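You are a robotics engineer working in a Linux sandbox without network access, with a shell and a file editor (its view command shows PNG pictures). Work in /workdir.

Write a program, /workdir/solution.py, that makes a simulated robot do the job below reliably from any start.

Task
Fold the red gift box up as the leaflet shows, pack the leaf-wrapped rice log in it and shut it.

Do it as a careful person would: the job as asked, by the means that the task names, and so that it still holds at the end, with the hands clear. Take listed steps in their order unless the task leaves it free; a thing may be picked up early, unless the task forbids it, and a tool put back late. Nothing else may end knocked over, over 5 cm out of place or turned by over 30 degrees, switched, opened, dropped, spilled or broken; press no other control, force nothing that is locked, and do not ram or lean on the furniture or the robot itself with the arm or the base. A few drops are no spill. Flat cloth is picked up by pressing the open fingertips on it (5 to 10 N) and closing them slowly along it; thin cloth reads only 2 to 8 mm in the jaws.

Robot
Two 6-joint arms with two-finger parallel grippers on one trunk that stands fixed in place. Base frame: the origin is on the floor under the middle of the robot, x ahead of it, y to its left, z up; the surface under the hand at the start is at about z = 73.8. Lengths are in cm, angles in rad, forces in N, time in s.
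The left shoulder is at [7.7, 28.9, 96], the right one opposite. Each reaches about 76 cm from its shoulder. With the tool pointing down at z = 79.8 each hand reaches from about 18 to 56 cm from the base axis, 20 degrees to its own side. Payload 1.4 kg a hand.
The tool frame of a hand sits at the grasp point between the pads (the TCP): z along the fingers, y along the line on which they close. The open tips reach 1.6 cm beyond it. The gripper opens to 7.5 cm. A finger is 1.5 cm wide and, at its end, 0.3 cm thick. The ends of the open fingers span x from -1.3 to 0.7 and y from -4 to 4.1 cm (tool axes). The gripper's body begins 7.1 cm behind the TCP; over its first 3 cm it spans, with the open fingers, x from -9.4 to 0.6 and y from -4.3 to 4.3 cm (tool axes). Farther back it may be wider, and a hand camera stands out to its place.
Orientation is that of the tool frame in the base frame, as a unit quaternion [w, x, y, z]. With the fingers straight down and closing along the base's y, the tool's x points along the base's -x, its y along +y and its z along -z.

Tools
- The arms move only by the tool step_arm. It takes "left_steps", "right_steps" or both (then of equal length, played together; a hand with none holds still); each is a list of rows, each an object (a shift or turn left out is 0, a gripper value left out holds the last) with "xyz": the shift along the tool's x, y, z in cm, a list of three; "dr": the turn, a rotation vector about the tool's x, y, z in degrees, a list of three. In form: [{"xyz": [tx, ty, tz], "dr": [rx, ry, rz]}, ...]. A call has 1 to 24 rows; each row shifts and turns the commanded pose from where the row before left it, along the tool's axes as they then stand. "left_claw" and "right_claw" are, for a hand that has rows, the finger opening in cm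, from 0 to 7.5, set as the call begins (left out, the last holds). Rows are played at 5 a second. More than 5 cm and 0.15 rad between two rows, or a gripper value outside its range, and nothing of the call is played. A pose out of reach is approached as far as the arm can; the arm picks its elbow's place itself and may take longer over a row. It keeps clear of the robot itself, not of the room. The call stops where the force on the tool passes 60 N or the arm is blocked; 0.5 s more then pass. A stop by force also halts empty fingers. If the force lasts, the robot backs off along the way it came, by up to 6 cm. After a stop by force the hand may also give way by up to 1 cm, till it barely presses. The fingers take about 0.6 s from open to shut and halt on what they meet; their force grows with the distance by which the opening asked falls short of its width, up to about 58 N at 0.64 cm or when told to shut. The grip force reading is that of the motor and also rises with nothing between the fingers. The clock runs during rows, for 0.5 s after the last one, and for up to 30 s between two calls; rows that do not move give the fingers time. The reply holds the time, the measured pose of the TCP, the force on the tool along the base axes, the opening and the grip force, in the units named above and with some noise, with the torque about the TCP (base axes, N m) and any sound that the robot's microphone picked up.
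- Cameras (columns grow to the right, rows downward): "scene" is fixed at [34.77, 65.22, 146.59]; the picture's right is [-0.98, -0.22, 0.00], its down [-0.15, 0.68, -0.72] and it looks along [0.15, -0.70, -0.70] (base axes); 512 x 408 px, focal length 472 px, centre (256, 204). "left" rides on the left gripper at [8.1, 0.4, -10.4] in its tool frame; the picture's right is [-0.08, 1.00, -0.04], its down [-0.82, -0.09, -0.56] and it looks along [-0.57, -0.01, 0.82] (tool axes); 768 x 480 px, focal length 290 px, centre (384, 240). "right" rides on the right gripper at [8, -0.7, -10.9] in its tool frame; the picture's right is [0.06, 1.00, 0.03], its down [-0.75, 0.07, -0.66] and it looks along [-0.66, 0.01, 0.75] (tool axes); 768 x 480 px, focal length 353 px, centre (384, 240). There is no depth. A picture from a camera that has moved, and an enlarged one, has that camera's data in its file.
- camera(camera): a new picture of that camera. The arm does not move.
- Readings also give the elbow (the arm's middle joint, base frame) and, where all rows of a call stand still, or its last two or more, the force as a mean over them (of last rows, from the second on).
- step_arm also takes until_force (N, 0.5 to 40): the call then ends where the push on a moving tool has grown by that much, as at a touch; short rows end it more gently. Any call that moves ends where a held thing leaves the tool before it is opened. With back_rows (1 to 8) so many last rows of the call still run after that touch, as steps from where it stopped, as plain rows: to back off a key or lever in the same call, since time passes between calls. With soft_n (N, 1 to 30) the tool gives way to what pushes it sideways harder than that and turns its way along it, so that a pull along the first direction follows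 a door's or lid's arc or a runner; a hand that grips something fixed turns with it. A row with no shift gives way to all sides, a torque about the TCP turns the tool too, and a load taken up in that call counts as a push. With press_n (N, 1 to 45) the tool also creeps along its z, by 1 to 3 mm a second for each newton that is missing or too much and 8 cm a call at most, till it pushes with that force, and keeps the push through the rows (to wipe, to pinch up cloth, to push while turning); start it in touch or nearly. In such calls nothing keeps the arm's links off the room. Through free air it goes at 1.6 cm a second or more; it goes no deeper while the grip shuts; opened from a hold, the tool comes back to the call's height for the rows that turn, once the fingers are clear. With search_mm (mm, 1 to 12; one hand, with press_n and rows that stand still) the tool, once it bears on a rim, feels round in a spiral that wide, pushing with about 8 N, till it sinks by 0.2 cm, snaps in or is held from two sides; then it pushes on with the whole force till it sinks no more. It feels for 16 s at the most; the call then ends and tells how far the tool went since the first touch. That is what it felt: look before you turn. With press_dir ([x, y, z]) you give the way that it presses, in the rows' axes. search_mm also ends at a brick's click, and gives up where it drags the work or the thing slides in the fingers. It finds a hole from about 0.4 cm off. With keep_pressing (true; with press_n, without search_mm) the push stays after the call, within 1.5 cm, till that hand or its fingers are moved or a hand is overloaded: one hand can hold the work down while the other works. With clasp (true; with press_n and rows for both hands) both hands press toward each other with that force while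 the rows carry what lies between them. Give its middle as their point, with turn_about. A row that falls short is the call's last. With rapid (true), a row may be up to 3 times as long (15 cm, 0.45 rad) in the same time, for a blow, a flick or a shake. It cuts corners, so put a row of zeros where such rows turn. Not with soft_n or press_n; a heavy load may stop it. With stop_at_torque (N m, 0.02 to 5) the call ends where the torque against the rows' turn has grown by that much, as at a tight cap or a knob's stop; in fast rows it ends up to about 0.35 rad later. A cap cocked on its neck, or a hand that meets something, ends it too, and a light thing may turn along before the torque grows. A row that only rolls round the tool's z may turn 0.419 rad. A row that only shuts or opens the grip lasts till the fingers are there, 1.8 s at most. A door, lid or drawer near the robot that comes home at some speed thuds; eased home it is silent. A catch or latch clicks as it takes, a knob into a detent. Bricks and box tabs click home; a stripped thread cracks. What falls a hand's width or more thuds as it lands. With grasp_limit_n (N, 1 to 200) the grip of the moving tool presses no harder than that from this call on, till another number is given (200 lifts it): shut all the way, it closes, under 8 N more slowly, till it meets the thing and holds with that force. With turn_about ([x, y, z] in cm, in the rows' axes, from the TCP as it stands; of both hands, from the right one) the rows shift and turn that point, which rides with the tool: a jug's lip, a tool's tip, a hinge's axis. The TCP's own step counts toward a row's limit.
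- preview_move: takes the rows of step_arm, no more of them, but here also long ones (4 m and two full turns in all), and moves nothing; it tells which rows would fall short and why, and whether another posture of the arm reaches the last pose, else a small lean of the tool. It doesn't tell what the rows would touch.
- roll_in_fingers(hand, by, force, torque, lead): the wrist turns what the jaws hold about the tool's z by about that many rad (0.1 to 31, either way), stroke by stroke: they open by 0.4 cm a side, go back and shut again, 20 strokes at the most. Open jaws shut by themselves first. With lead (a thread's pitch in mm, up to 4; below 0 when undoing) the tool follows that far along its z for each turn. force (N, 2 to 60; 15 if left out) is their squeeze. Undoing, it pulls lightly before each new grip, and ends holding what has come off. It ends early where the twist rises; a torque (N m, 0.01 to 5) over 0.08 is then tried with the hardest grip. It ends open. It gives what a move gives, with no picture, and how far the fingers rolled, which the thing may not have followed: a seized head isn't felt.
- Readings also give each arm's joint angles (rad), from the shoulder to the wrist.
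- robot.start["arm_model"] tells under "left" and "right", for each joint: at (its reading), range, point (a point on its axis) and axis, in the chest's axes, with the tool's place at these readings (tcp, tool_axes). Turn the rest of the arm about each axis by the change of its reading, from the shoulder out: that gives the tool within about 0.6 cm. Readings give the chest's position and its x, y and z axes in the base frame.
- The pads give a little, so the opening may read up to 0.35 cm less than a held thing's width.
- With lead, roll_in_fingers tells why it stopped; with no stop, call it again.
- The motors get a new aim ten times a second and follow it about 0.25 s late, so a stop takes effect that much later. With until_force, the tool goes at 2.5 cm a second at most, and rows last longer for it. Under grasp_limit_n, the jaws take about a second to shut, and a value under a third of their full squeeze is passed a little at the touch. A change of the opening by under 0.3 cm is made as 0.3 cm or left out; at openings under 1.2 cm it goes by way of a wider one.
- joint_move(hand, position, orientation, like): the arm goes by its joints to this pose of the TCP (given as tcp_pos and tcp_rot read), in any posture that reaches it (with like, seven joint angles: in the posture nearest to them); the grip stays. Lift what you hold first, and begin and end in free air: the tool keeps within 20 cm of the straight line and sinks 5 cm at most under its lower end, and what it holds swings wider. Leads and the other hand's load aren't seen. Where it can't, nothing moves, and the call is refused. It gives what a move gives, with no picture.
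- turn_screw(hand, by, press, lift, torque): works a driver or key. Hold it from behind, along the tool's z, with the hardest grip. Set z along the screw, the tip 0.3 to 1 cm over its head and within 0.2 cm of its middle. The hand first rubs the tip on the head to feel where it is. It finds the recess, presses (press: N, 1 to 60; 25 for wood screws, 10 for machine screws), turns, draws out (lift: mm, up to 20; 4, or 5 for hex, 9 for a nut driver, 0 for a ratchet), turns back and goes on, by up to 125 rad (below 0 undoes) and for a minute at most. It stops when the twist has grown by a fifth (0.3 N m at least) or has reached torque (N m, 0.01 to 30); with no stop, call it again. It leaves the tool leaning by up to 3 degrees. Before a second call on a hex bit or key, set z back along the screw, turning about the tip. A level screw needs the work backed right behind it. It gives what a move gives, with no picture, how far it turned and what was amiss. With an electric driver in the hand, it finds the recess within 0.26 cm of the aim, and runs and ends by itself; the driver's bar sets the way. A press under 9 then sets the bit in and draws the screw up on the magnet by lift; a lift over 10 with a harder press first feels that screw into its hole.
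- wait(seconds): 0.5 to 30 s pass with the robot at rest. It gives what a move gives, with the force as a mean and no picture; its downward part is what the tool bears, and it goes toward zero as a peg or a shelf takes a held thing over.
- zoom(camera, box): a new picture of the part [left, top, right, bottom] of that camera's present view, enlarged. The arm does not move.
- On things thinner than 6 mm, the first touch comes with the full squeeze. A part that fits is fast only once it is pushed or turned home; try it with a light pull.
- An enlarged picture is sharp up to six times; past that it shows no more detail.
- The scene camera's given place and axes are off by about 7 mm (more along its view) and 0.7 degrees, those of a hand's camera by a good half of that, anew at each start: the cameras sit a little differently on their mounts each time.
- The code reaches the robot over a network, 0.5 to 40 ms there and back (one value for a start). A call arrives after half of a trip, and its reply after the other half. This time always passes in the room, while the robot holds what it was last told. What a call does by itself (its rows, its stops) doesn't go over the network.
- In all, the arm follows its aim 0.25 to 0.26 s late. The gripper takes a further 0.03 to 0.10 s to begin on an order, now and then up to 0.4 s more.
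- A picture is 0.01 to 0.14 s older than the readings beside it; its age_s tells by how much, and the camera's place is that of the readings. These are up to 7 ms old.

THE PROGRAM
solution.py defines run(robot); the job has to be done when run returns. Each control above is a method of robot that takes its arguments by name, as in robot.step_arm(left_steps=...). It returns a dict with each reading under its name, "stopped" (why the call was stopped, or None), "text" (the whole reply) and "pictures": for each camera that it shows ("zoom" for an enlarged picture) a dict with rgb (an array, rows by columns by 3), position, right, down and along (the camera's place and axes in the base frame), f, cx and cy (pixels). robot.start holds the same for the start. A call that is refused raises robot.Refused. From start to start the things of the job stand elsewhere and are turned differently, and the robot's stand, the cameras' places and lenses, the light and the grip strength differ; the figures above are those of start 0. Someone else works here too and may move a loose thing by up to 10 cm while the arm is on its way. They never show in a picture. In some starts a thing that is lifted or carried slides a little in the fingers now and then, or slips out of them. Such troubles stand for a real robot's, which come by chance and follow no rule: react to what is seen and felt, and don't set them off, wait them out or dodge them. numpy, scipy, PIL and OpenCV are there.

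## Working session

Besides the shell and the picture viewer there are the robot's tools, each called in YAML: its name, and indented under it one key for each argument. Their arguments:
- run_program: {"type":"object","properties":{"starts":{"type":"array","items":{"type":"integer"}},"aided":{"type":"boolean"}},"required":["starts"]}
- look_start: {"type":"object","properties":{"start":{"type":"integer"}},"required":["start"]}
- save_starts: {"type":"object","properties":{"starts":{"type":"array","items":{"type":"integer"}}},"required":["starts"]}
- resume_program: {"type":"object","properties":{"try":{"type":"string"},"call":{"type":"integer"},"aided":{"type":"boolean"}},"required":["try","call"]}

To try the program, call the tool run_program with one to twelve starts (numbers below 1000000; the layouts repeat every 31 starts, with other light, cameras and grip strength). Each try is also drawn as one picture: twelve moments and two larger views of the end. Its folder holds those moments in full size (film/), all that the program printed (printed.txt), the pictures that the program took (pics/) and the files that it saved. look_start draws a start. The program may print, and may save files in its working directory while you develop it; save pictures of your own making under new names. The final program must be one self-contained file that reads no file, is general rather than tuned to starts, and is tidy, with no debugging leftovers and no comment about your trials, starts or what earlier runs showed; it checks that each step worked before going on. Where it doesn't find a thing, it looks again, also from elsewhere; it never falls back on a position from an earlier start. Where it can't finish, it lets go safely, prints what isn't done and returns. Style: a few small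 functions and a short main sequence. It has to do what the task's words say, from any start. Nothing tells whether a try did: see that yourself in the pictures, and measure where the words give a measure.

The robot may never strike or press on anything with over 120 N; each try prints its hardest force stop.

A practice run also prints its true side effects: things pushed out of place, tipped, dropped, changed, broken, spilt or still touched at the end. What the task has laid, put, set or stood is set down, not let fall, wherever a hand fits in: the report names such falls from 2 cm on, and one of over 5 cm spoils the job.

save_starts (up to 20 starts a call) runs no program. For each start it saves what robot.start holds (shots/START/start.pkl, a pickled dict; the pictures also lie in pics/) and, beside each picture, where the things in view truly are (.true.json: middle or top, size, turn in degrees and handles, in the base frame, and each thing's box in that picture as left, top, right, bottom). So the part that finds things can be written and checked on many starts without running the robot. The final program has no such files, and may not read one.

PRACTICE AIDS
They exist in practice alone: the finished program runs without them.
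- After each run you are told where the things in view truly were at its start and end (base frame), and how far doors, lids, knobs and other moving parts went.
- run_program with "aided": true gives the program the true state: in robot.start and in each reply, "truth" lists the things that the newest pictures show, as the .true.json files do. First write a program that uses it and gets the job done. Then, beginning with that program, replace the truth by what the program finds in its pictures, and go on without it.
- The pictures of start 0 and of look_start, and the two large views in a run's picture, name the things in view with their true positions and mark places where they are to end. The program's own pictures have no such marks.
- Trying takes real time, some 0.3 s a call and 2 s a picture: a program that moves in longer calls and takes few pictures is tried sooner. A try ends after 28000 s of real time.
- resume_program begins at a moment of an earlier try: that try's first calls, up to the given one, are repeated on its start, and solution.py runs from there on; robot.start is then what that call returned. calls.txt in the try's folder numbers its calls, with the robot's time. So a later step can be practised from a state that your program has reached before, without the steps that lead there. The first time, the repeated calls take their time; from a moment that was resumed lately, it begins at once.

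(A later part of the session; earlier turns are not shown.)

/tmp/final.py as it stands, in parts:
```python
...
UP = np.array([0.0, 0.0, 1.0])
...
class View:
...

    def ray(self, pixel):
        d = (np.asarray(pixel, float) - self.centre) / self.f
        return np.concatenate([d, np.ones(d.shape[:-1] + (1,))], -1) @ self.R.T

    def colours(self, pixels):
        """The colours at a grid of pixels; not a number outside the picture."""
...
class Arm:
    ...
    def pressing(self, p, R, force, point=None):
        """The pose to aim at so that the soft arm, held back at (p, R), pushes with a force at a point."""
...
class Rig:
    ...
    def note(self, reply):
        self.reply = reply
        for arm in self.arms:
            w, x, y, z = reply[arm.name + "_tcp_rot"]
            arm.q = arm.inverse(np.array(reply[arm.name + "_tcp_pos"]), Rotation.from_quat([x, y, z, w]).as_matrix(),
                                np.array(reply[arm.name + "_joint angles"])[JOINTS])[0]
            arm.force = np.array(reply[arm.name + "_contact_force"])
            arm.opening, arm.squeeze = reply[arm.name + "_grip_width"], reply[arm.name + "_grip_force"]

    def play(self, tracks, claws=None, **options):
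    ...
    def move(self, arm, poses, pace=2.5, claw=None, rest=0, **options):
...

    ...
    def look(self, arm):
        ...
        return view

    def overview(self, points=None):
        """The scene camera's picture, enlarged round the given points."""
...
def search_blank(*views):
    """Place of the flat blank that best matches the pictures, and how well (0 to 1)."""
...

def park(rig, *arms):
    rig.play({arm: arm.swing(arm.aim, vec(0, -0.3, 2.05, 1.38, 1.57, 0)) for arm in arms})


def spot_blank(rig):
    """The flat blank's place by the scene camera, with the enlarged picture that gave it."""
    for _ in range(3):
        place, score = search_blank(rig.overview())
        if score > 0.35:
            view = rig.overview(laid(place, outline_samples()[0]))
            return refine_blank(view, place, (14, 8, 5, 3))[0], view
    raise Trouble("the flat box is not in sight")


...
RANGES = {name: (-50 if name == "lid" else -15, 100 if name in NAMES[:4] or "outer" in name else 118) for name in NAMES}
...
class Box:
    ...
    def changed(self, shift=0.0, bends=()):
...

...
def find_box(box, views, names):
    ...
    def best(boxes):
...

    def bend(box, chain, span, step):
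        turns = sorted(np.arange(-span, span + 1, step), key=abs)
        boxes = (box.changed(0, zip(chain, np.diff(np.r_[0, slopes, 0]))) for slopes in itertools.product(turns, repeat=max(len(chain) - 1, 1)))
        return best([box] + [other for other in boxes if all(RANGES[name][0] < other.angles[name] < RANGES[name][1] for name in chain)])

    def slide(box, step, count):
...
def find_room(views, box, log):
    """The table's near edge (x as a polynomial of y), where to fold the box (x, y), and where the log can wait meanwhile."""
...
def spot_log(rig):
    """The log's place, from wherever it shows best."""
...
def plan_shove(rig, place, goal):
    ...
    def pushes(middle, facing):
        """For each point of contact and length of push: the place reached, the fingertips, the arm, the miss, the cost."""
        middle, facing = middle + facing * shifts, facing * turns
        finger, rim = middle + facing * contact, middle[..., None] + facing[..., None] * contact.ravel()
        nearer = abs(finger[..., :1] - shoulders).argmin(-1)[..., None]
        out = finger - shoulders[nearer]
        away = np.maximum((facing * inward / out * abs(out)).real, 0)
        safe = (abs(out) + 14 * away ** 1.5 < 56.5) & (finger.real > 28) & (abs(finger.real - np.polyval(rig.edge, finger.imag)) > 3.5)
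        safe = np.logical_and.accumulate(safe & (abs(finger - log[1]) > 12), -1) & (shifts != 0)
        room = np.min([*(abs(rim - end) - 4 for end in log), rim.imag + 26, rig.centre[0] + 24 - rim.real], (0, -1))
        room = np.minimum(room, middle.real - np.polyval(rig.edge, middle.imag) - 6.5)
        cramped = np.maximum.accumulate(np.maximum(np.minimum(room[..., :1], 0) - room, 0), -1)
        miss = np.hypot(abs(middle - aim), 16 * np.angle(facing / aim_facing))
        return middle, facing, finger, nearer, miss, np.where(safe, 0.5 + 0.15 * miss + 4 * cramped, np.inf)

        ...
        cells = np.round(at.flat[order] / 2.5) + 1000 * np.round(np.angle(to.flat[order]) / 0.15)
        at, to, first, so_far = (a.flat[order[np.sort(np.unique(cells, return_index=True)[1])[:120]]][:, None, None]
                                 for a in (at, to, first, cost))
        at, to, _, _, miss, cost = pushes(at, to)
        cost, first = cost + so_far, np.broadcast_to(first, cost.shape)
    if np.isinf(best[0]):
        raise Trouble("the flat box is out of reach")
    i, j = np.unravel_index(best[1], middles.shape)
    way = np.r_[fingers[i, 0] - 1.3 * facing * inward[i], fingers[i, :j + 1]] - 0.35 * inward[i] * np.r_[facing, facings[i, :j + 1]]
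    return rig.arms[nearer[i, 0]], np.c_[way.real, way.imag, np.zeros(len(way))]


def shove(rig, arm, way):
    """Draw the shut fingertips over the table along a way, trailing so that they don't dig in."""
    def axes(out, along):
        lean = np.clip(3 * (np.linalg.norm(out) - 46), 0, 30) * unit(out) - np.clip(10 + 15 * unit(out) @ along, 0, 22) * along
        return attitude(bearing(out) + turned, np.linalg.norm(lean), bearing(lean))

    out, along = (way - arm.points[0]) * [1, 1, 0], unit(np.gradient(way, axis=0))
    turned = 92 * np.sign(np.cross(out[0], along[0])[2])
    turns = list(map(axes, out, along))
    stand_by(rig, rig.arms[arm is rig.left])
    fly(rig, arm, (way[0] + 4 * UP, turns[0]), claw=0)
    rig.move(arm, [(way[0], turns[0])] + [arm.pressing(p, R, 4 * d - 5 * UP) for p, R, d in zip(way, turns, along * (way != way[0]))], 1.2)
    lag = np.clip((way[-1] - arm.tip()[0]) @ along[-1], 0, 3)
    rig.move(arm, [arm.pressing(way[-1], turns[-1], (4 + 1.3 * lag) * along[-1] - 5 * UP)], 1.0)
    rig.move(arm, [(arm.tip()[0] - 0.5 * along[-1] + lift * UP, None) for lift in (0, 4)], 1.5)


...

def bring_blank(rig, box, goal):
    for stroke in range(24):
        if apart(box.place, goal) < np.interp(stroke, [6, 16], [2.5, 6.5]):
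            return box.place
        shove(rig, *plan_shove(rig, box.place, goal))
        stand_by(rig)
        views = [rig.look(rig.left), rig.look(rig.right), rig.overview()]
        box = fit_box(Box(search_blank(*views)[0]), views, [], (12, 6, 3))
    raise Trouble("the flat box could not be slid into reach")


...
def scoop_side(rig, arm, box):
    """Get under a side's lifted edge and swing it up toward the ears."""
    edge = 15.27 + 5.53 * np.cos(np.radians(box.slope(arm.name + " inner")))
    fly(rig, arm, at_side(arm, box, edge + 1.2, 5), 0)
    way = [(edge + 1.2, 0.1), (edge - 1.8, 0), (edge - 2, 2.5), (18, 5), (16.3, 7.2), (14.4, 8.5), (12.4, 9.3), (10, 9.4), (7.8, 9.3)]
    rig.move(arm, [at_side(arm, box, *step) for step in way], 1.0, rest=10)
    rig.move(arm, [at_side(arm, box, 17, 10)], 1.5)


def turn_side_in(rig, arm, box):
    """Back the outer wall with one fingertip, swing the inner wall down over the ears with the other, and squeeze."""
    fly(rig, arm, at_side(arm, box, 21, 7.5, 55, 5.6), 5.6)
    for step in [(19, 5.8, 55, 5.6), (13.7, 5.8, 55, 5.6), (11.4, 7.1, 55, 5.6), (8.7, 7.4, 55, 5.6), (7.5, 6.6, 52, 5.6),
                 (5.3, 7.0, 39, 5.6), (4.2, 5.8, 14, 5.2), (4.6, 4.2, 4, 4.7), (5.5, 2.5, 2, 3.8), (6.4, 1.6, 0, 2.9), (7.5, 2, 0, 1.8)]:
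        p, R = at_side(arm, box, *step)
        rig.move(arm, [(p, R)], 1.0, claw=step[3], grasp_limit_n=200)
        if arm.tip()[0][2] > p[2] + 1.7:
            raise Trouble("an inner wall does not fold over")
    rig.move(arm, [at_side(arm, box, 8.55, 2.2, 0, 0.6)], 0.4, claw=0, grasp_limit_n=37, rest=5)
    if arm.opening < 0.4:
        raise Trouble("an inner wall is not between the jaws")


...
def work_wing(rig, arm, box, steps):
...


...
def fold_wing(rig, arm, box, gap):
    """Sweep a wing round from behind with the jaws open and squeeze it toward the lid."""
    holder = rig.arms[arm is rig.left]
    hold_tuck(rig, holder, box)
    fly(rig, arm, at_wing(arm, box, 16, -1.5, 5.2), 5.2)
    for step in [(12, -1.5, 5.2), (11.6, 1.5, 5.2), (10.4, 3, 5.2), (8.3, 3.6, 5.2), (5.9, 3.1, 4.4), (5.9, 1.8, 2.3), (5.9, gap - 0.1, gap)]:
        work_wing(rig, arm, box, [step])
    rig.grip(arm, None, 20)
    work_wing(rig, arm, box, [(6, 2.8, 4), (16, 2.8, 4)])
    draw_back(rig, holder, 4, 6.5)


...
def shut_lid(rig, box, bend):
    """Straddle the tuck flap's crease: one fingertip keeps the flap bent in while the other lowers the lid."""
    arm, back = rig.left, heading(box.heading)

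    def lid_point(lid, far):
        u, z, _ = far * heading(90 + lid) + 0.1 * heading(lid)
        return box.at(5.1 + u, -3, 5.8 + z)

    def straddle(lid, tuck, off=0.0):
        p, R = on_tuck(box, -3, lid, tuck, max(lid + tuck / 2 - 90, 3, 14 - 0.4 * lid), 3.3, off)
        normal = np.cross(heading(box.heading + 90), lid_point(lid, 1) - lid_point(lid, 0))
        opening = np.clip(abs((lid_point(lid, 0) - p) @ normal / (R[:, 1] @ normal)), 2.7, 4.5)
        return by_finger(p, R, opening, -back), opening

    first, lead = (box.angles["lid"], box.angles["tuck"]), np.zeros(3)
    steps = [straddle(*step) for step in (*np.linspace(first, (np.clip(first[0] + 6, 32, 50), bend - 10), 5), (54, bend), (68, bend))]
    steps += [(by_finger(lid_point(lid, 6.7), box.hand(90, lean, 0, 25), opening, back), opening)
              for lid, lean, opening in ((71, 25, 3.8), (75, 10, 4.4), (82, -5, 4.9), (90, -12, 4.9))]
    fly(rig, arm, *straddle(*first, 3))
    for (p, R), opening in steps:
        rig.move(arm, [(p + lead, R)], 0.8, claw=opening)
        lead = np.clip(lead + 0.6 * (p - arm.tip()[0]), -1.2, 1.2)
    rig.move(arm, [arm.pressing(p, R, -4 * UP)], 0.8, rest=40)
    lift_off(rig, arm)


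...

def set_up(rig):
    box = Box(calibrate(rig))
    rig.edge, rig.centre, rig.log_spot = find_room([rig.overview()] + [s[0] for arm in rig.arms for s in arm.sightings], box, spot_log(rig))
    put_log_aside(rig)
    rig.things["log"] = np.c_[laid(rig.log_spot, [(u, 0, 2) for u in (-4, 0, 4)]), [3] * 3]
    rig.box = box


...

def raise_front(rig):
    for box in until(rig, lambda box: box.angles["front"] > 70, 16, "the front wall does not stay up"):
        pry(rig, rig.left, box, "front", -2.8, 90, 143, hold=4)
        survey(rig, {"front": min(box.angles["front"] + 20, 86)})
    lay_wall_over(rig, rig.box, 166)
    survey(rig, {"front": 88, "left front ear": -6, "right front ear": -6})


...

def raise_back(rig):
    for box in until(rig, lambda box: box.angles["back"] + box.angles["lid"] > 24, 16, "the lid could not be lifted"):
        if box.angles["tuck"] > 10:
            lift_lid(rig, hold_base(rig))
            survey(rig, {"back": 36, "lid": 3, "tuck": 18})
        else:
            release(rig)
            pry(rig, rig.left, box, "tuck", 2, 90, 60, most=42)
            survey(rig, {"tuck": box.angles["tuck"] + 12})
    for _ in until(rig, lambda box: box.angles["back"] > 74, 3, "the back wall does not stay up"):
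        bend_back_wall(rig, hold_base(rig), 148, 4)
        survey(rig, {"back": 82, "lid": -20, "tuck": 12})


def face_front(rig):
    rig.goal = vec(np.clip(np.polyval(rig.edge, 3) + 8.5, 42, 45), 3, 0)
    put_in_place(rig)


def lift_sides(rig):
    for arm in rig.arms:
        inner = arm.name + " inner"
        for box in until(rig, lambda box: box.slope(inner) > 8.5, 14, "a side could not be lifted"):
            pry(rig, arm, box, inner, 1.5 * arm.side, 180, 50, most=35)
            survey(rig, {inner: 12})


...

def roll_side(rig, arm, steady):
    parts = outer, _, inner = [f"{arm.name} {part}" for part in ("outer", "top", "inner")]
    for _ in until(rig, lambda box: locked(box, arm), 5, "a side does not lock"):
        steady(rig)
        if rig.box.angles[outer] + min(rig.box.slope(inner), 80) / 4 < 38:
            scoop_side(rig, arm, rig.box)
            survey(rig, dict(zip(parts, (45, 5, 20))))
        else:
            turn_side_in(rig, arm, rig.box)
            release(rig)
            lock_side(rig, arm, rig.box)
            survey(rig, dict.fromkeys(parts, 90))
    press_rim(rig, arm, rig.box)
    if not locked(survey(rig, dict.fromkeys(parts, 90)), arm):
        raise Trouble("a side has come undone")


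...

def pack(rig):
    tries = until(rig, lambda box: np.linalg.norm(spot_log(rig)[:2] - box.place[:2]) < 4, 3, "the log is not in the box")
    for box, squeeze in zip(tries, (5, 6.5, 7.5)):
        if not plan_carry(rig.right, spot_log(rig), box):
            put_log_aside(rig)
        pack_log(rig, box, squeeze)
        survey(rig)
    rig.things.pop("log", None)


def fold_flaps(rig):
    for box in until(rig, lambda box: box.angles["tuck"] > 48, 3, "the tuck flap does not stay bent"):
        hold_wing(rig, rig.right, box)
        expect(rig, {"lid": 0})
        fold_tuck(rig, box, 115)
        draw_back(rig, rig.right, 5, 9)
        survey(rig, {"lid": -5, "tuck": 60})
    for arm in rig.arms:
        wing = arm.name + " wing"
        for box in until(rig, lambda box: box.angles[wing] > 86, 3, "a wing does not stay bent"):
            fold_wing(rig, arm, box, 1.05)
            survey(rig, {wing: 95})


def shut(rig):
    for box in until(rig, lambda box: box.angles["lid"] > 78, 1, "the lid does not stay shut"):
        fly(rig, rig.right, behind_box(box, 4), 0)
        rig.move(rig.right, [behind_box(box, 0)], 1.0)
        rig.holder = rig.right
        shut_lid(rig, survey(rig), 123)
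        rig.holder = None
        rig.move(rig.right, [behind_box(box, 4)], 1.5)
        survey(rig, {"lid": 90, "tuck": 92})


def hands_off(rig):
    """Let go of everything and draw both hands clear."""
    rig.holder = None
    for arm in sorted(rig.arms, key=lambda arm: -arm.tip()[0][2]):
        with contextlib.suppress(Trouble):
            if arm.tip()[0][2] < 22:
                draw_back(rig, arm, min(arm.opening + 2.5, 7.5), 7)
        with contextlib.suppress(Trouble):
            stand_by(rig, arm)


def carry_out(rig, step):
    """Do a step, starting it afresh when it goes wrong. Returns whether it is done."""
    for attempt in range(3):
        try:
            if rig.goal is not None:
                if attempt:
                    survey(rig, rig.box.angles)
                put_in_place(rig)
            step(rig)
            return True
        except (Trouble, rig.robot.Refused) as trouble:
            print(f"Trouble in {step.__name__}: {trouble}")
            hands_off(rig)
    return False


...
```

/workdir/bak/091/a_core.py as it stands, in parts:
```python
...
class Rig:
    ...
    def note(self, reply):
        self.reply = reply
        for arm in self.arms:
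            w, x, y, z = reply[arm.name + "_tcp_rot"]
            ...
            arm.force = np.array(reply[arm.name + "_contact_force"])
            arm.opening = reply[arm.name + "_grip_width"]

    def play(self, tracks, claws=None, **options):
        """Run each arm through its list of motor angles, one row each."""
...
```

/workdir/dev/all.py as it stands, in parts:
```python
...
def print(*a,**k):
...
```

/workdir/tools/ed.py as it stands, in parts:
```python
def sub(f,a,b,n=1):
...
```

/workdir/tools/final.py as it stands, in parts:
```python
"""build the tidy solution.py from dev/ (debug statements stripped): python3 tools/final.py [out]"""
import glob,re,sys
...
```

```bash
cd /workdir && python3 - <<'E'
import sys; sys.path.insert(0,'tools')
from ed import *
sub('a_core.py','''            arm.force = np.array(reply[arm.name + "_contact_force"])
            arm.opening, arm.squeeze = reply[arm.name + "_grip_width"], reply[arm.name + "_grip_force"]
''','''            arm.opening = reply[arm.name + "_grip_width"]
            arm.force,arm.squeeze=np.array(reply[arm.name+'_contact_force']),reply[arm.name+'_grip_force']
''')
sub('c_box.py','''        turns = sorted(np.arange(-span, span + 1, step), key=abs)
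        boxes = (box.changed(0, zip(chain, np.diff(np.r_[0, slopes, 0]))) for slopes in itertools.product(turns, repeat=max(len(chain) - 1, 1)))
        return best([box] + [other for other in boxes if all(RANGES[name][0] < other.angles[name] < RANGES[name][1] for name in chain)])
''','''        turns = itertools.product(sorted(np.arange(-span, span + 1, step), key=abs), repeat=max(len(chain) - 1, 1))
        boxes = (box.changed(0, zip(chain, np.diff(np.r_[0, slopes, 0]))) for slopes in turns)
        return best([box] + [bent for bent in boxes if all(RANGES[n][0] < bent.angles[n] < RANGES[n][1] for n in chain)])
''')
sub('e_moves.py','''        safe = (abs(out) + 14 * away ** 1.5 < 56.5) & (finger.real > 28) & (abs(finger.real - np.polyval(rig.edge, finger.imag)) > 3.5)
        safe = np.logical_and.accumulate(safe & (abs(finger - log[1]) > 12), -1) & (shifts != 0)
''','''        safe = (abs(out) + 14 * away ** 1.5 < 56.5) & (finger.real > 28) & (abs(finger - log[1]) > 12)
        safe &= abs(finger.real - np.polyval(rig.edge, finger.imag)) > 3.5
        safe = np.logical_and.accumulate(safe, -1) & (shifts != 0)
''')
sub('e_moves.py','''    way = np.r_[fingers[i, 0] - 1.3 * facing * inward[i], fingers[i, :j + 1]] - 0.35 * inward[i] * np.r_[facing, facings[i, :j + 1]]
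''','''    way = np.r_[fingers[i, 0], fingers[i, :j + 1]] - inward[i] * np.r_[1.65 * facing, 0.35 * facings[i, :j + 1]]
''')
sub('e_moves.py','''    rig.move(arm, [(way[0], turns[0])] + [arm.pressing(p, R, 4 * d - 5 * UP) for p, R, d in zip(way, turns, along * (way != way[0]))], 1.2)
''','''    pushes = [arm.pressing(p, R, 4 * d - 5 * UP) for p, R, d in zip(way, turns, along * (way != way[0]))]
    rig.move(arm, [(way[0], turns[0])] + pushes, 1.2)
''')
sub('f_fold.py','''    way = [(edge + 1.2, 0.1), (edge - 1.8, 0), (edge - 2, 2.5), (18, 5), (16.3, 7.2), (14.4, 8.5), (12.4, 9.3), (10, 9.4), (7.8, 9.3)]
''','''    way = [(edge + 1.2, 0.1), (edge - 1.8, 0), (edge - 2, 2.5),
           (18, 5), (16.3, 7.2), (14.4, 8.5), (12.4, 9.3), (10, 9.4), (7.8, 9.3)]
''')
sub('f_fold.py','''    for step in [(19, 5.8, 55, 5.6), (13.7, 5.8, 55, 5.6), (11.4, 7.1, 55, 5.6), (8.7, 7.4, 55, 5.6), (7.5, 6.6, 52, 5.6),
                 (5.3, 7.0, 39, 5.6), (4.2, 5.8, 14, 5.2), (4.6, 4.2, 4, 4.7), (5.5, 2.5, 2, 3.8), (6.4, 1.6, 0, 2.9), (7.5, 2, 0, 1.8)]:
''','''    for step in [(19, 5.8, 55, 5.6), (13.7, 5.8, 55, 5.6), (11.4, 7.1, 55, 5.6), (8.7, 7.4, 55, 5.6),
                 (7.5, 6.6, 52, 5.6), (5.3, 7.0, 39, 5.6), (4.2, 5.8, 14, 5.2), (4.6, 4.2, 4, 4.7),
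                 (5.5, 2.5, 2, 3.8), (6.4, 1.6, 0, 2.9), (7.5, 2, 0, 1.8)]:
''')
sub('g_lid.py','''    for step in [(12, -1.5, 5.2), (11.6, 1.5, 5.2), (10.4, 3, 5.2), (8.3, 3.6, 5.2), (5.9, 3.1, 4.4), (5.9, 1.8, 2.3), (5.9, gap - 0.1, gap)]:
        work_wing(rig, arm, box, [step])
''','''    work_wing(rig, arm, box, [(12, -1.5, 5.2), (11.6, 1.5, 5.2), (10.4, 3, 5.2), (8.3, 3.6, 5.2),
                              (5.9, 3.1, 4.4), (5.9, 1.8, 2.3), (5.9, gap - 0.1, gap)])
''')
sub('g_lid.py','''    steps = [straddle(*step) for step in (*np.linspace(first, (np.clip(first[0] + 6, 32, 50), bend - 10), 5), (54, bend), (68, bend))]
''','''    bends = *np.linspace(first, (np.clip(first[0] + 6, 32, 50), bend - 10), 5), (54, bend), (68, bend)
    steps = [straddle(lid, tuck) for lid, tuck in bends]
''')
sub('h_steps.py','''    rig.edge, rig.centre, rig.log_spot = find_room([rig.overview()] + [s[0] for arm in rig.arms for s in arm.sightings], box, spot_log(rig))
''','''    views = [rig.overview()] + [sighting[0] for arm in rig.arms for sighting in arm.sightings]
    rig.edge, rig.centre, rig.log_spot = find_room(views, box, spot_log(rig))
''')
sub('h_steps.py','(5, 6.5, 7.5)','(6, 7, 7.5)')
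sub('h_steps.py','except (Trouble, rig.robot.Refused) as trouble','except (Trouble, rig.robot.Refused, ValueError, IndexError) as trouble')
sub('h_steps.py','with contextlib.suppress(Trouble):','with contextlib.suppress(Trouble, rig.robot.Refused):',0)
sub('b_flat.py','''    for _ in range(3):
        place, score = search_blank(rig.overview())
''','''    for attempt in range(3):
        place, score = search_blank(rig.overview(), *(rig.look(arm) for arm in rig.arms if attempt))
''')
sub('b_flat.py','''"""The flat blank's place by the scene camera, with the enlarged picture that gave it."""''','''"""The flat blank's place, with the scene camera's enlarged picture of it."""''')
s=open('tools/final.py').read().replace("rig\\.pred=|","rig\\.pred=|arm\\.force,|"); open('tools/final.py','w').write(s)
E
./mk.sh < /tmp/full.py; python3 tools/final.py; python3 - <<'E'
import ast,re,collections
src=open('/workdir/solution.py').read(); t=ast.parse(src)
names=collections.Counter(n.id for n in ast.walk(t) if isinstance(n,ast.Name) and isinstance(n.ctx,ast.Load))
attrs=collections.Counter(n.attr for n in ast.walk(t) if isinstance(n,ast.Attribute) and isinstance(n.ctx,ast.Load))
import builtins
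defined=set(dir(builtins))
for n in ast.walk(t):
    if isinstance(n,(ast.FunctionDef,ast.ClassDef)):
        defined.add(n.name)
        if not names[n.name] and not attrs[n.name]: print('unused def',n.name)
    if isinstance(n,ast.Name) and isinstance(n.ctx,ast.Store): defined.add(n.id)
    if isinstance(n,ast.arg): defined.add(n.arg)
    if isinstance(n,ast.alias):
        defined.add(n.asname or n.name)
        if not names[n.asname or n.name]: print('unused import',n.name)
    if isinstance(n,ast.Attribute) and isinstance(n.ctx,ast.Store) and not attrs[n.attr]: print('unused attr',n.attr)
    if isinstance(n,ast.FunctionDef):
        loads={m.id for m in ast.walk(n) if isinstance(m,ast.Name) and isinstance(m.ctx,ast.Load)}
        st={m.id for m in ast.walk(n) if isinstance(m,ast.Name) and isinstance(m.ctx,ast.Store)}|{a.arg for a in n.args.args}
        if st-loads-{'_'}: print(n.name,'unused',st-loads-{'_'})
print('undefined',set(names)-defined)
for n in t.body:
    if isinstance(n,ast.Assign):
        for m in ast.walk(n):
            if isinstance(m,ast.Name) and isinstance(m.ctx,ast.Store) and not names[m.id]: print('unused const',m.id)
print([n.name for n in t.body if isinstance(n,ast.FunctionDef) and not ast.get_docstring(n)])
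E
```

```text
5 77 table top. A place is (x, y, heading in rad); bends and leans are in degrees.
257 73             print(f"The {arm.name} arm's aim stays uncertain: {refusal}")
1670 59             print(f"Trouble in {step.__name__}: {trouble}")
1682 101             print("Not done:", ", ".join(left.__name__.replace("_", " ") for left in STEPS[number:]))
1684 48     print("The box is folded, packed and shut.")
unused def run
unused def __init__
unused def ray
unused def __init__
unused def __init__
track unused {'self'}
unused def __init__
undefined {'trouble', 'refusal'}
unused const _
unused const _
unused const _
['vec', 'unit', 'rot', 'rotvec', 'heading', 'bearing', 'redness', 'park', 'mirrored', 'yellowness', 'home', 'fly', 'above', 'let_go', 'bring_blank', 'hold_down', 'lift_off', 'work_wing', 'draw_back', 'fold_tuck', 'set_up', 'raise_front', 'hold_base', 'raise_back', 'face_front', 'lift_sides', 'fold_ears', 'roll_side', 'hold_back_wall', 'hold_left_side', 'roll_left', 'pack', 'fold_flaps', 'shut', 'run']
```

```bash
cd /workdir && grep -l "\.ray(" dev/dbg.py tools/*.py; python3 - <<'E'
import sys; sys.path.insert(0,'tools')
from ed import *
sub('a_core.py','''    def ray(self, pixel):
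        d = (np.asarray(pixel, float) - self.centre) / self.f
        return np.concatenate([d, np.ones(d.shape[:-1] + (1,))], -1) @ self.R.T

''','')
for f,head,doc in [
 ('h_steps.py','def set_up(rig):','Calibrate the hands, find room on the table and clear the log from it.'),
 ('h_steps.py','def raise_front(rig):','Pry the front wall up, then overbend it so that it springs back to upright.'),
 ('h_steps.py','def raise_back(rig):','Lift the lid by its tuck flap, then overbend the back wall by the lid.'),
 ('h_steps.py','def face_front(rig):','Turn the front wall toward the robot, so that each hand has a side.'),
 ('h_steps.py','def lift_sides(rig):','Pry the edge of each side off the table, so that a finger fits under it.'),
 ('h_steps.py','def roll_side(rig, arm, steady):','Raise a side and roll its inner wall over the ears until it locks; `steady` has the other hand hold the box.'),
 ('h_steps.py','def pack(rig):','Put the log in the box, gripping a little harder each time it slips.'),
 ('h_steps.py','def fold_flaps(rig):',"Bend the lid's tuck flap and wings in."),
 ('h_steps.py','def shut(rig):','Lower the lid while the right hand keeps the box from sliding back.'),
 ('e_moves.py','def bring_blank(rig, box, goal):','Push the flat blank to a goal, stroke by stroke. Returns the place reached.'),
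 ('b_flat.py','def park(rig, *arms):',"Hands back, out of the scene camera's view of the table."),
]: sub(f,head+'\n',head+'\n    """'+doc+'"""\n')
E
./mk.sh < /tmp/full.py; python3 tools/final.py >/dev/null; mkdir -p bak/110; cp -r dev solution.py bak/110/; md5sum solution.py
```

```text
bc111b82e967fdb8578055732e8c3b77  solution.py
```

run_program:
  starts: [310,311,312,313,314,315,316,320,321,323,324,331]

```text
start 310: the program ran to its end; ended at 1538 s after 777 calls; force stops 0; side effects: none; picture: runs/110_start310/film.png
truly, at the start (base frame, cm): red gift box middle [42.1, 5.6, 73.9], turned -86.0 degrees; leaf-wrapped rice log middle [56.2, -11.8, 76.0], turned -72.0 degrees; red gift box inside top [42.5, 5.6, 74.0], turned -86.0 degrees; glass with sweet milk middle [31.6, -50.5, 78.0], turned -86.0 degrees; red gift box left front ear middle [33.7, 16.1, 73.9], turned to -0.0 degrees (shut 90.0, open 0.0); filter chamber middle [44.2, -40.7, 76.5], turned -90.0 degrees; red gift box left outer wall middle [41.4, 17.5, 73.9], turned to -0.0 degrees (shut 90.0, open 0.0); red gift box front wall middle [34.2, 5.1, 73.9], turned to -0.0 degrees (shut 90.0, open 0.0); red gift box left wall top middle [41.2, 20.6, 73.9], turned to -0.0 degrees (shut 90.0, open 0.0); red gift box left inner wall middle [41.0, 23.6, 73.9], turned to -0.0 degrees (shut 90.0, open 0.0); red gift box left back ear middle [49.2, 17.1, 73.9], turned to -0.0 degrees (shut 90.0, open 0.0); red gift box right front ear middle [35.1, -5.9, 73.9], turned to -0.0 degrees (shut 90.0, open 0.0); red gift box back wall middle [50.1, 6.1, 73.9], turned to -0.0 degrees (shut 90.0, open 0.0); red gift box right outer wall middle [42.9, -6.3, 73.9], turned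 to -0.0 degrees (shut 90.0, open 0.0); red gift box left lid wing middle [57.4, 16.9, 73.9], turned to -0.0 degrees (shut 90.0, open 0.0); filter plate middle [58.7, -40.3, 74.8], turned -34.0 degrees
truly, at the end (base frame, cm): red gift box left wall top middle [43.2, 12.2, 79.5], turned to 92.0 degrees (shut 90.0, open 0.0); red gift box left outer wall middle [43.2, 12.4, 76.7], turned to 89.5 degrees (shut 90.0, open 0.0); red gift box left lid wing middle [43.2, 11.3, 77.2], turned to 96.5 degrees (shut 90.0, open 0.0); red gift box left inner wall middle [43.2, 11.9, 76.8], turned to 87.3 degrees (shut 90.0, open 0.0); red gift box right wall top middle [43.4, -5.6, 79.5], turned to 94.9 degrees (shut 90.0, open 0.0); filter chamber middle [44.2, -40.7, 76.5], turned -90.0 degrees; red gift box right outer wall middle [43.4, -5.8, 76.7], turned to 89.6 degrees (shut 90.0, open 0.0); red gift box right lid wing middle [43.3, -4.7, 77.2], turned to 96.3 degrees (shut 90.0, open 0.0); red gift box right inner wall middle [43.4, -5.3, 76.7], turned to 84.3 degrees (shut 90.0, open 0.0); red gift box lid middle [43.3, 3.3, 79.3], turned to 91.1 degrees (shut 90.0, open 0.0); red gift box front wall middle [38.1, 3.2, 76.7], turned to 89.1 degrees (shut 90.0, open 0.0); red gift box tuck flap middle [38.3, 3.2, 76.6], turned to 88.5 degrees (shut 90.0, open 0.0); glass with sweet milk middle [31.6, -50.5, 78.0], turned -86.0 degrees; red gift box back wall middle [48.3, 3.4, 76.7], turned to 91.3 degrees (shut 90.0, open 0.0); filter plate middle [58.7, -40.3, 74.8], turned -34.0 degrees
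truly, parts that move: red gift box left front ear turns from 90 (shut) to 0 (open) degrees: -0 at the start, -19.4 to 172 on the way, 89.6 at the end; red gift box left outer wall turns from 90 (shut) to 0 (open) degrees: -0 at the start, -1.7 to 90.5 on the way, 89.5 at the end; red gift box front wall turns from 90 (shut) to 0 (open) degrees: -0 at the start, -0 to 146.3 on the way, 89.1 at the end; red gift box left wall top turns from 90 (shut) to 0 (open) degrees: -0 at the start, -4.7 to 100.3 on the way, 92 at the end; red gift box left inner wall turns from 90 (shut) to 0 (open) degrees: -0 at the start, -0.4 to 107.7 on the way, 87.3 at the end; red gift box left back ear turns from 90 (shut) to 0 (open) degrees: -0 at the start, -13.5 to 163.6 on the way, 89.5 at the end; red gift box right front ear turns from 90 (shut) to 0 (open) degrees: -0 at the start, -19.4 to 172 on the way, 90 at the end; red gift box back wall turns from 90 (shut) to 0 (open) degrees: -0 at the start, -0.6 to 147.1 on the way, 91.3 at the end
The box is folded, packed and shut.

start 311: the program ran to its end; ended at 1126 s after 614 calls; force stops 0; side effects: none; picture: runs/110_start311/film.png
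truly, at the start (base frame, cm): red gift box middle [48.5, 17.8, 73.4], turned -71.0 degrees; leaf-wrapped rice log middle [56.4, -15.0, 75.5], turned -105.0 degrees; red gift box inside top [48.9, 17.9, 73.5], turned -71.0 degrees; red gift box left front ear middle [37.6, 25.8, 73.4], turned to -0.0 degrees (shut 90.0, open 0.0); red gift box front wall middle [41.0, 15.3, 73.4], turned to -0.0 degrees (shut 90.0, open 0.0); red gift box left outer wall middle [44.7, 29.1, 73.4], turned to 0.0 degrees (shut 90.0, open 0.0); red gift box left wall top middle [43.7, 32.0, 73.4], turned to -0.0 degrees (shut 90.0, open 0.0); red gift box left inner wall middle [42.7, 34.9, 73.4], turned to -0.0 degrees (shut 90.0, open 0.0); glass with sweet milk middle [44.5, -45.9, 77.2], turned -82.0 degrees; red gift box right front ear middle [44.7, 4.8, 73.4], turned to -0.0 degrees (shut 90.0, open 0.0); red gift box left back ear middle [52.3, 30.8, 73.4], turned to -0.0 degrees (shut 90.0, open 0.0); filter chamber middle [47.1, -36.4, 75.9], turned -90.0 degrees; red gift box back wall middle [56.0, 20.4, 73.4], turned to 0.0 degrees (shut 90.0, open 0.0); red gift box right outer wall middle [52.3, 6.5, 73.4], turned to 0.0 degrees (shut 90.0, open 0.0); red gift box right wall top middle [53.3, 3.6, 73.4], turned to -0.0 degrees (shut 90.0, open 0.0); red gift box right back ear middle [59.4, 9.8, 73.4], turned to -0.0 degrees (shut 90.0, open 0.0)
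truly, at the end (base frame, cm): red gift box left wall top middle [40.0, 11.7, 79.1], turned to 94.2 degrees (shut 90.0, open 0.0); red gift box left outer wall middle [40.0, 12.0, 76.3], turned to 89.6 degrees (shut 90.0, open 0.0); red gift box left lid wing middle [40.0, 10.9, 76.8], turned to 94.9 degrees (shut 90.0, open 0.0); red gift box left inner wall middle [40.0, 11.4, 76.3], turned to 85.1 degrees (shut 90.0, open 0.0); red gift box right wall top middle [40.5, -6.0, 79.1], turned to 94.8 degrees (shut 90.0, open 0.0); red gift box right outer wall middle [40.5, -6.2, 76.3], turned to 89.6 degrees (shut 90.0, open 0.0); red gift box right lid wing middle [40.4, -5.2, 76.8], turned to 95.0 degrees (shut 90.0, open 0.0); red gift box lid middle [40.2, 2.9, 78.9], turned to 91.1 degrees (shut 90.0, open 0.0); red gift box right inner wall middle [40.5, -5.7, 76.3], turned to 84.4 degrees (shut 90.0, open 0.0); filter chamber middle [47.1, -36.4, 75.9], turned -90.0 degrees; red gift box front wall middle [35.1, 2.7, 76.2], turned to 89.1 degrees (shut 90.0, open 0.0); red gift box tuck flap middle [35.3, 2.7, 76.1], turned to 88.5 degrees (shut 90.0, open 0.0); glass with sweet milk middle [44.5, -45.9, 77.2], turned -82.0 degrees; red gift box back wall middle [45.3, 3.0, 76.3], turned to 91.3 degrees (shut 90.0, open 0.0)
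truly, parts that move: red gift box left front ear turns from 90 (shut) to 0 (open) degrees: -0 at the start, -21.7 to 172 on the way, 89.6 at the end; red gift box front wall turns from 90 (shut) to 0 (open) degrees: -0 at the start, -0.1 to 147.1 on the way, 89.1 at the end; red gift box left outer wall turns from 90 (shut) to 0 (open) degrees: 0 at the start, -1.9 to 90.7 on the way, 89.6 at the end; red gift box left wall top turns from 90 (shut) to 0 (open) degrees: -0 at the start, -0.3 to 102.7 on the way, 94.2 at the end; red gift box left inner wall turns from 90 (shut) to 0 (open) degrees: -0 at the start, -0.2 to 106.8 on the way, 85.1 at the end; red gift box right front ear turns from 90 (shut) to 0 (open) degrees: -0 at the start, -21.7 to 172 on the way, 89.5 at the end; red gift box left back ear turns from 90 (shut) to 0 (open) degrees: -0 at the start, -9.8 to 169.4 on the way, 89.5 at the end; red gift box back wall turns from 90 (shut) to 0 (open) degrees: 0 at the start, -0.1 to 145.3 on the way, 91.3 at the end
The box is folded, packed and shut.

start 312: the program ran to its end; ended at 1232 s after 661 calls; force stops 0; side effects: none; picture: runs/110_start312/film.png
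truly, at the start (base frame, cm): red gift box middle [48.2, 11.6, 73.5], turned -83.0 degrees; leaf-wrapped rice log middle [67.4, -9.9, 75.6], turned -75.0 degrees; red gift box inside top [48.6, 11.7, 73.6], turned -83.0 degrees; red gift box left front ear middle [39.1, 21.6, 73.5], turned to -0.0 degrees (shut 90.0, open 0.0); red gift box front wall middle [40.4, 10.6, 73.5], turned to -0.0 degrees (shut 90.0, open 0.0); red gift box left outer wall middle [46.7, 23.5, 73.5], turned to 0.0 degrees (shut 90.0, open 0.0); red gift box left wall top middle [46.4, 26.5, 73.5], turned to -0.0 degrees (shut 90.0, open 0.0); red gift box left inner wall middle [46.0, 29.5, 73.5], turned to -0.0 degrees (shut 90.0, open 0.0); red gift box right front ear middle [41.9, -0.3, 73.5], turned to -0.0 degrees (shut 90.0, open 0.0); glass with sweet milk middle [45.0, -51.1, 77.3], turned -45.0 degrees; red gift box left back ear middle [54.6, 23.6, 73.5], turned to -0.0 degrees (shut 90.0, open 0.0); red gift box back wall middle [56.1, 12.6, 73.5], turned to -0.0 degrees (shut 90.0, open 0.0); red gift box right outer wall middle [49.7, -0.2, 73.5], turned to -0.0 degrees (shut 90.0, open 0.0); red gift box right wall top middle [50.1, -3.3, 73.5], turned to -0.0 degrees (shut 90.0, open 0.0); red gift box right back ear middle [57.3, 1.6, 73.5], turned to -0.0 degrees (shut 90.0, open 0.0); red gift box right inner wall middle [50.5, -6.3, 73.5], turned to -0.0 degrees (shut 90.0, open 0.0)
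truly, at the end (base frame, cm): red gift box left wall top middle [40.8, 12.4, 79.2], turned to 94.1 degrees (shut 90.0, open 0.0); red gift box left outer wall middle [40.8, 12.6, 76.4], turned to 89.5 degrees (shut 90.0, open 0.0); red gift box left lid wing middle [40.7, 11.6, 76.9], turned to 94.7 degrees (shut 90.0, open 0.0); red gift box left inner wall middle [40.8, 12.1, 76.4], turned to 85.1 degrees (shut 90.0, open 0.0); red gift box right wall top middle [40.1, -5.4, 79.2], turned to 94.5 degrees (shut 90.0, open 0.0); red gift box right outer wall middle [40.1, -5.6, 76.4], turned to 89.6 degrees (shut 90.0, open 0.0); red gift box right lid wing middle [40.1, -4.6, 76.9], turned to 95.0 degrees (shut 90.0, open 0.0); red gift box right inner wall middle [40.1, -5.1, 76.4], turned to 84.8 degrees (shut 90.0, open 0.0); red gift box lid middle [40.5, 3.5, 79.0], turned to 91.1 degrees (shut 90.0, open 0.0); red gift box front wall middle [35.3, 3.7, 76.3], turned to 89.1 degrees (shut 90.0, open 0.0); red gift box tuck flap middle [35.5, 3.7, 76.3], turned to 88.5 degrees (shut 90.0, open 0.0); red gift box back wall middle [45.5, 3.3, 76.4], turned to 91.3 degrees (shut 90.0, open 0.0); filter chamber middle [54.0, -43.1, 76.0], turned -113.0 degrees
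truly, parts that move: red gift box left front ear turns from 90 (shut) to 0 (open) degrees: -0 at the start, -22.8 to 172 on the way, 89.5 at the end; red gift box front wall turns from 90 (shut) to 0 (open) degrees: -0 at the start, -0 to 147.4 on the way, 89.1 at the end; red gift box left outer wall turns from 90 (shut) to 0 (open) degrees: 0 at the start, -2.5 to 90.6 on the way, 89.5 at the end; red gift box left wall top turns from 90 (shut) to 0 (open) degrees: -0 at the start, -0.2 to 103 on the way, 94.1 at the end; red gift box left inner wall turns from 90 (shut) to 0 (open) degrees: -0 at the start, -0.1 to 106.6 on the way, 85.1 at the end; red gift box right front ear turns from 90 (shut) to 0 (open) degrees: -0 at the start, -22.8 to 172 on the way, 90 at the end; red gift box left back ear turns from 90 (shut) to 0 (open) degrees: -0 at the start, -10 to 162.1 on the way, 89.5 at the end; red gift box back wall turns from 90 (shut) to 0 (open) degrees: -0 at the start, -1.2 to 145.4 on the way, 91.3 at the end
The box is folded, packed and shut.

start 313: the program ran to its end; ended at 1307 s after 681 calls; force stops 0; side effects: none; picture: runs/110_start313/film.png
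truly, at the start (base frame, cm): red gift box middle [43.4, 20.1, 73.6], turned 25.0 degrees; leaf-wrapped rice log middle [52.4, -5.6, 75.7], turned 123.0 degrees; red gift box inside top [43.3, 20.5, 73.7], turned 25.0 degrees; glass with sweet milk middle [38.5, -44.0, 77.6], turned -95.0 degrees; red gift box left back ear middle [30.1, 22.5, 73.6], turned to -0.0 degrees (shut 90.0, open 0.0); red gift box left lid wing middle [27.3, 30.2, 73.6], turned to -0.0 degrees (shut 90.0, open 0.0); filter chamber middle [46.7, -34.8, 76.2], turned -49.0 degrees; red gift box left outer wall middle [32.6, 15.1, 73.6], turned to -0.0 degrees (shut 90.0, open 0.0); red gift box back wall middle [40.1, 27.4, 73.6], turned to -0.0 degrees (shut 90.0, open 0.0); red gift box left wall top middle [29.8, 13.8, 73.6], turned to -0.0 degrees (shut 90.0, open 0.0); red gift box lid middle [36.8, 34.4, 73.6], turned to -0.0 degrees (shut 90.0, open 0.0); red gift box left inner wall middle [27.1, 12.5, 73.6], turned to -0.0 degrees (shut 90.0, open 0.0); red gift box left front ear middle [36.7, 8.4, 73.6], turned to -0.0 degrees (shut 90.0, open 0.0); filter plate middle [56.5, -39.2, 74.5], turned -41.0 degrees; red gift box tuck flap middle [33.6, 41.3, 73.6], turned to 0.0 degrees (shut 90.0, open 0.0); red gift box front wall middle [46.8, 13.0, 73.6], turned to -0.0 degrees (shut 90.0, open 0.0)
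truly, at the end (base frame, cm): red gift box left wall top middle [40.8, 12.9, 79.3], turned to 94.3 degrees (shut 90.0, open 0.0); red gift box left outer wall middle [40.8, 13.1, 76.4], turned to 89.6 degrees (shut 90.0, open 0.0); red gift box left lid wing middle [40.7, 12.1, 77.0], turned to 96.3 degrees (shut 90.0, open 0.0); red gift box left inner wall middle [40.7, 12.6, 76.5], turned to 85.0 degrees (shut 90.0, open 0.0); red gift box right wall top middle [39.5, -4.8, 79.3], turned to 94.4 degrees (shut 90.0, open 0.0); glass with sweet milk middle [38.5, -44.0, 77.6], turned -95.0 degrees; filter chamber middle [46.7, -34.8, 76.2], turned -49.0 degrees; red gift box lid middle [40.1, 4.1, 79.1], turned to 91.1 degrees (shut 90.0, open 0.0); red gift box front wall middle [35.0, 4.4, 76.4], turned to 89.1 degrees (shut 90.0, open 0.0); red gift box tuck flap middle [35.2, 4.4, 76.3], turned to 88.4 degrees (shut 90.0, open 0.0); red gift box right outer wall middle [39.4, -5.0, 76.4], turned to 89.6 degrees (shut 90.0, open 0.0); red gift box right inner wall middle [39.5, -4.5, 76.5], turned to 84.9 degrees (shut 90.0, open 0.0); red gift box right lid wing middle [39.5, -3.9, 77.0], turned to 96.4 degrees (shut 90.0, open 0.0); red gift box back wall middle [45.1, 3.7, 76.4], turned to 91.3 degrees (shut 90.0, open 0.0); filter plate middle [56.5, -39.2, 74.5], turned -41.0 degrees
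truly, parts that move: red gift box left back ear turns from 90 (shut) to 0 (open) degrees: -0 at the start, -10 to 166.2 on the way, 89.5 at the end; red gift box left lid wing turns from 90 (shut) to 0 (open) degrees: -0 at the start, -0 to 165.8 on the way, 96.3 at the end; red gift box left outer wall turns from 90 (shut) to 0 (open) degrees: -0 at the start, -1 to 90.6 on the way, 89.6 at the end; red gift box back wall turns from 90 (shut) to 0 (open) degrees: -0 at the start, -0.8 to 145.7 on the way, 91.3 at the end; red gift box left wall top turns from 90 (shut) to 0 (open) degrees: -0 at the start, -3.9 to 100.4 on the way, 94.3 at the end; red gift box lid turns from 90 (shut) to 0 (open) degrees: -0 at the start, -51.1 to 91.1 on the way, 91.1 at the end; red gift box left inner wall turns from 90 (shut) to 0 (open) degrees: -0 at the start, -0 to 104.3 on the way, 85 at the end; red gift box left front ear turns from 90 (shut) to 0 (open) degrees: -0 at the start, -27.7 to 172 on the way, 89.6 at the end
The box is folded, packed and shut.

start 314: the program ran to its end; ended at 1416 s after 727 calls; force stops 0; side effects: none; picture: runs/110_start314/film.png
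truly, at the start (base frame, cm): red gift box middle [42.9, 16.5, 74.4], turned -147.0 degrees; leaf-wrapped rice log middle [48.1, -14.3, 76.5], turned 30.0 degrees; red gift box inside top [43.1, 16.1, 74.5], turned -147.0 degrees; glass with sweet milk middle [28.7, -51.4, 78.3], turned -42.0 degrees; filter chamber middle [41.9, -37.8, 76.9], turned -105.0 degrees; red gift box front wall middle [38.5, 23.1, 74.4], turned to -0.0 degrees (shut 90.0, open 0.0); red gift box right front ear middle [29.3, 17.0, 74.4], turned to -0.0 degrees (shut 90.0, open 0.0); filter plate middle [50.2, -48.4, 75.3], turned -93.0 degrees; red gift box right outer wall middle [32.8, 10.0, 74.4], turned to -0.0 degrees (shut 90.0, open 0.0); red gift box right wall top middle [30.3, 8.3, 74.4], turned to -0.0 degrees (shut 90.0, open 0.0); red gift box left front ear middle [47.9, 29.0, 74.4], turned to -0.0 degrees (shut 90.0, open 0.0); red gift box right inner wall middle [27.7, 6.6, 74.4], turned to -0.0 degrees (shut 90.0, open 0.0); red gift box right back ear middle [37.8, 3.9, 74.4], turned to -0.0 degrees (shut 90.0, open 0.0); red gift box back wall middle [47.2, 9.8, 74.4], turned to -0.0 degrees (shut 90.0, open 0.0); coffee serving tray middle [44.3, -65.3, 75.4], turned -49.0 degrees; red gift box left outer wall middle [52.9, 23.0, 74.4], turned to -0.0 degrees (shut 90.0, open 0.0)
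truly, at the end (base frame, cm): red gift box middle [41.1, 3.3, 74.4], turned -89.0 degrees; red gift box left wall top middle [40.9, 12.1, 80.1], turned to 93.3 degrees (shut 90.0, open 0.0); red gift box left outer wall middle [40.9, 12.4, 77.2], turned to 89.5 degrees (shut 90.0, open 0.0); red gift box left lid wing middle [40.9, 11.3, 77.8], turned to 95.5 degrees (shut 90.0, open 0.0); red gift box left inner wall middle [40.9, 11.9, 77.3], turned to 86.0 degrees (shut 90.0, open 0.0); filter chamber middle [41.9, -37.8, 76.9], turned -105.0 degrees; red gift box right wall top middle [41.3, -5.6, 80.1], turned to 94.4 degrees (shut 90.0, open 0.0); red gift box right outer wall middle [41.3, -5.8, 77.2], turned to 89.6 degrees (shut 90.0, open 0.0); red gift box lid middle [41.1, 3.3, 79.9], turned to 91.1 degrees (shut 90.0, open 0.0); red gift box right lid wing middle [41.3, -4.8, 77.8], turned to 95.1 degrees (shut 90.0, open 0.0); red gift box right inner wall middle [41.3, -5.3, 77.3], turned to 84.9 degrees (shut 90.0, open 0.0); red gift box front wall middle [36.0, 3.1, 77.2], turned to 89.1 degrees (shut 90.0, open 0.0); red gift box tuck flap middle [36.2, 3.1, 77.1], turned to 88.5 degrees (shut 90.0, open 0.0); glass with sweet milk middle [28.7, -51.4, 78.3], turned -42.0 degrees; red gift box back wall middle [46.2, 3.4, 77.2], turned to 91.3 degrees (shut 90.0, open 0.0); filter plate middle [50.2, -48.4, 75.3], turned -93.0 degrees
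truly, parts that move: red gift box front wall turns from 90 (shut) to 0 (open) degrees: -0 at the start, -0 to 149.7 on the way, 89.1 at the end; red gift box right front ear turns from 90 (shut) to 0 (open) degrees: -0 at the start, -27.7 to 172 on the way, 90 at the end; red gift box right outer wall turns from 90 (shut) to 0 (open) degrees: -0 at the start, -0.6 to 90.5 on the way, 89.6 at the end; red gift box right wall top turns from 90 (shut) to 0 (open) degrees: -0 at the start, -2.5 to 101.9 on the way, 94.4 at the end; red gift box left front ear turns from 90 (shut) to 0 (open) degrees: -0 at the start, -27.7 to 172 on the way, 89.5 at the end; red gift box right inner wall turns from 90 (shut) to 0 (open) degrees: -0 at the start, -0 to 106.9 on the way, 84.9 at the end; red gift box right back ear turns from 90 (shut) to 0 (open) degrees: -0 at the start, -7.3 to 165.9 on the way, 90.1 at the end; red gift box back wall turns from 90 (shut) to 0 (open) degrees: -0 at the start, -0.4 to 144.1 on the way, 91.3 at the end
The box is folded, packed and shut.

start 315: the program ran to its end; ended at 1277 s after 682 calls; force stops 0; side effects: none; picture: runs/110_start315/film.png
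truly, at the start (base frame, cm): red gift box middle [43.8, 6.5, 73.2], turned -95.0 degrees; leaf-wrapped rice log middle [69.2, -15.1, 75.3], turned 52.0 degrees; red gift box inside top [44.2, 6.5, 73.3], turned -95.0 degrees; red gift box left front ear middle [37.1, 18.2, 73.2], turned to -0.0 degrees (shut 90.0, open 0.0); red gift box left outer wall middle [44.9, 18.4, 73.2], turned to -0.0 degrees (shut 90.0, open 0.0); red gift box front wall middle [35.9, 7.2, 73.2], turned to -0.0 degrees (shut 90.0, open 0.0); red gift box left wall top middle [45.2, 21.5, 73.2], turned to -0.0 degrees (shut 90.0, open 0.0); red gift box left inner wall middle [45.4, 24.5, 73.2], turned to -0.0 degrees (shut 90.0, open 0.0); red gift box left back ear middle [52.6, 16.8, 73.2], turned to -0.0 degrees (shut 90.0, open 0.0); red gift box right front ear middle [35.1, -3.8, 73.2], turned to -0.0 degrees (shut 90.0, open 0.0); red gift box back wall middle [51.7, 5.8, 73.2], turned to -0.0 degrees (shut 90.0, open 0.0); red gift box right inner wall middle [42.2, -11.5, 73.2], turned to -0.0 degrees (shut 90.0, open 0.0); red gift box right wall top middle [42.4, -8.5, 73.2], turned to -0.0 degrees (shut 90.0, open 0.0); red gift box right outer wall middle [42.7, -5.4, 73.2], turned to 0.0 degrees (shut 90.0, open 0.0); red gift box left lid wing middle [60.6, 15.4, 73.2], turned to -0.0 degrees (shut 90.0, open 0.0); red gift box lid middle [59.5, 5.1, 73.2], turned to -0.0 degrees (shut 90.0, open 0.0)
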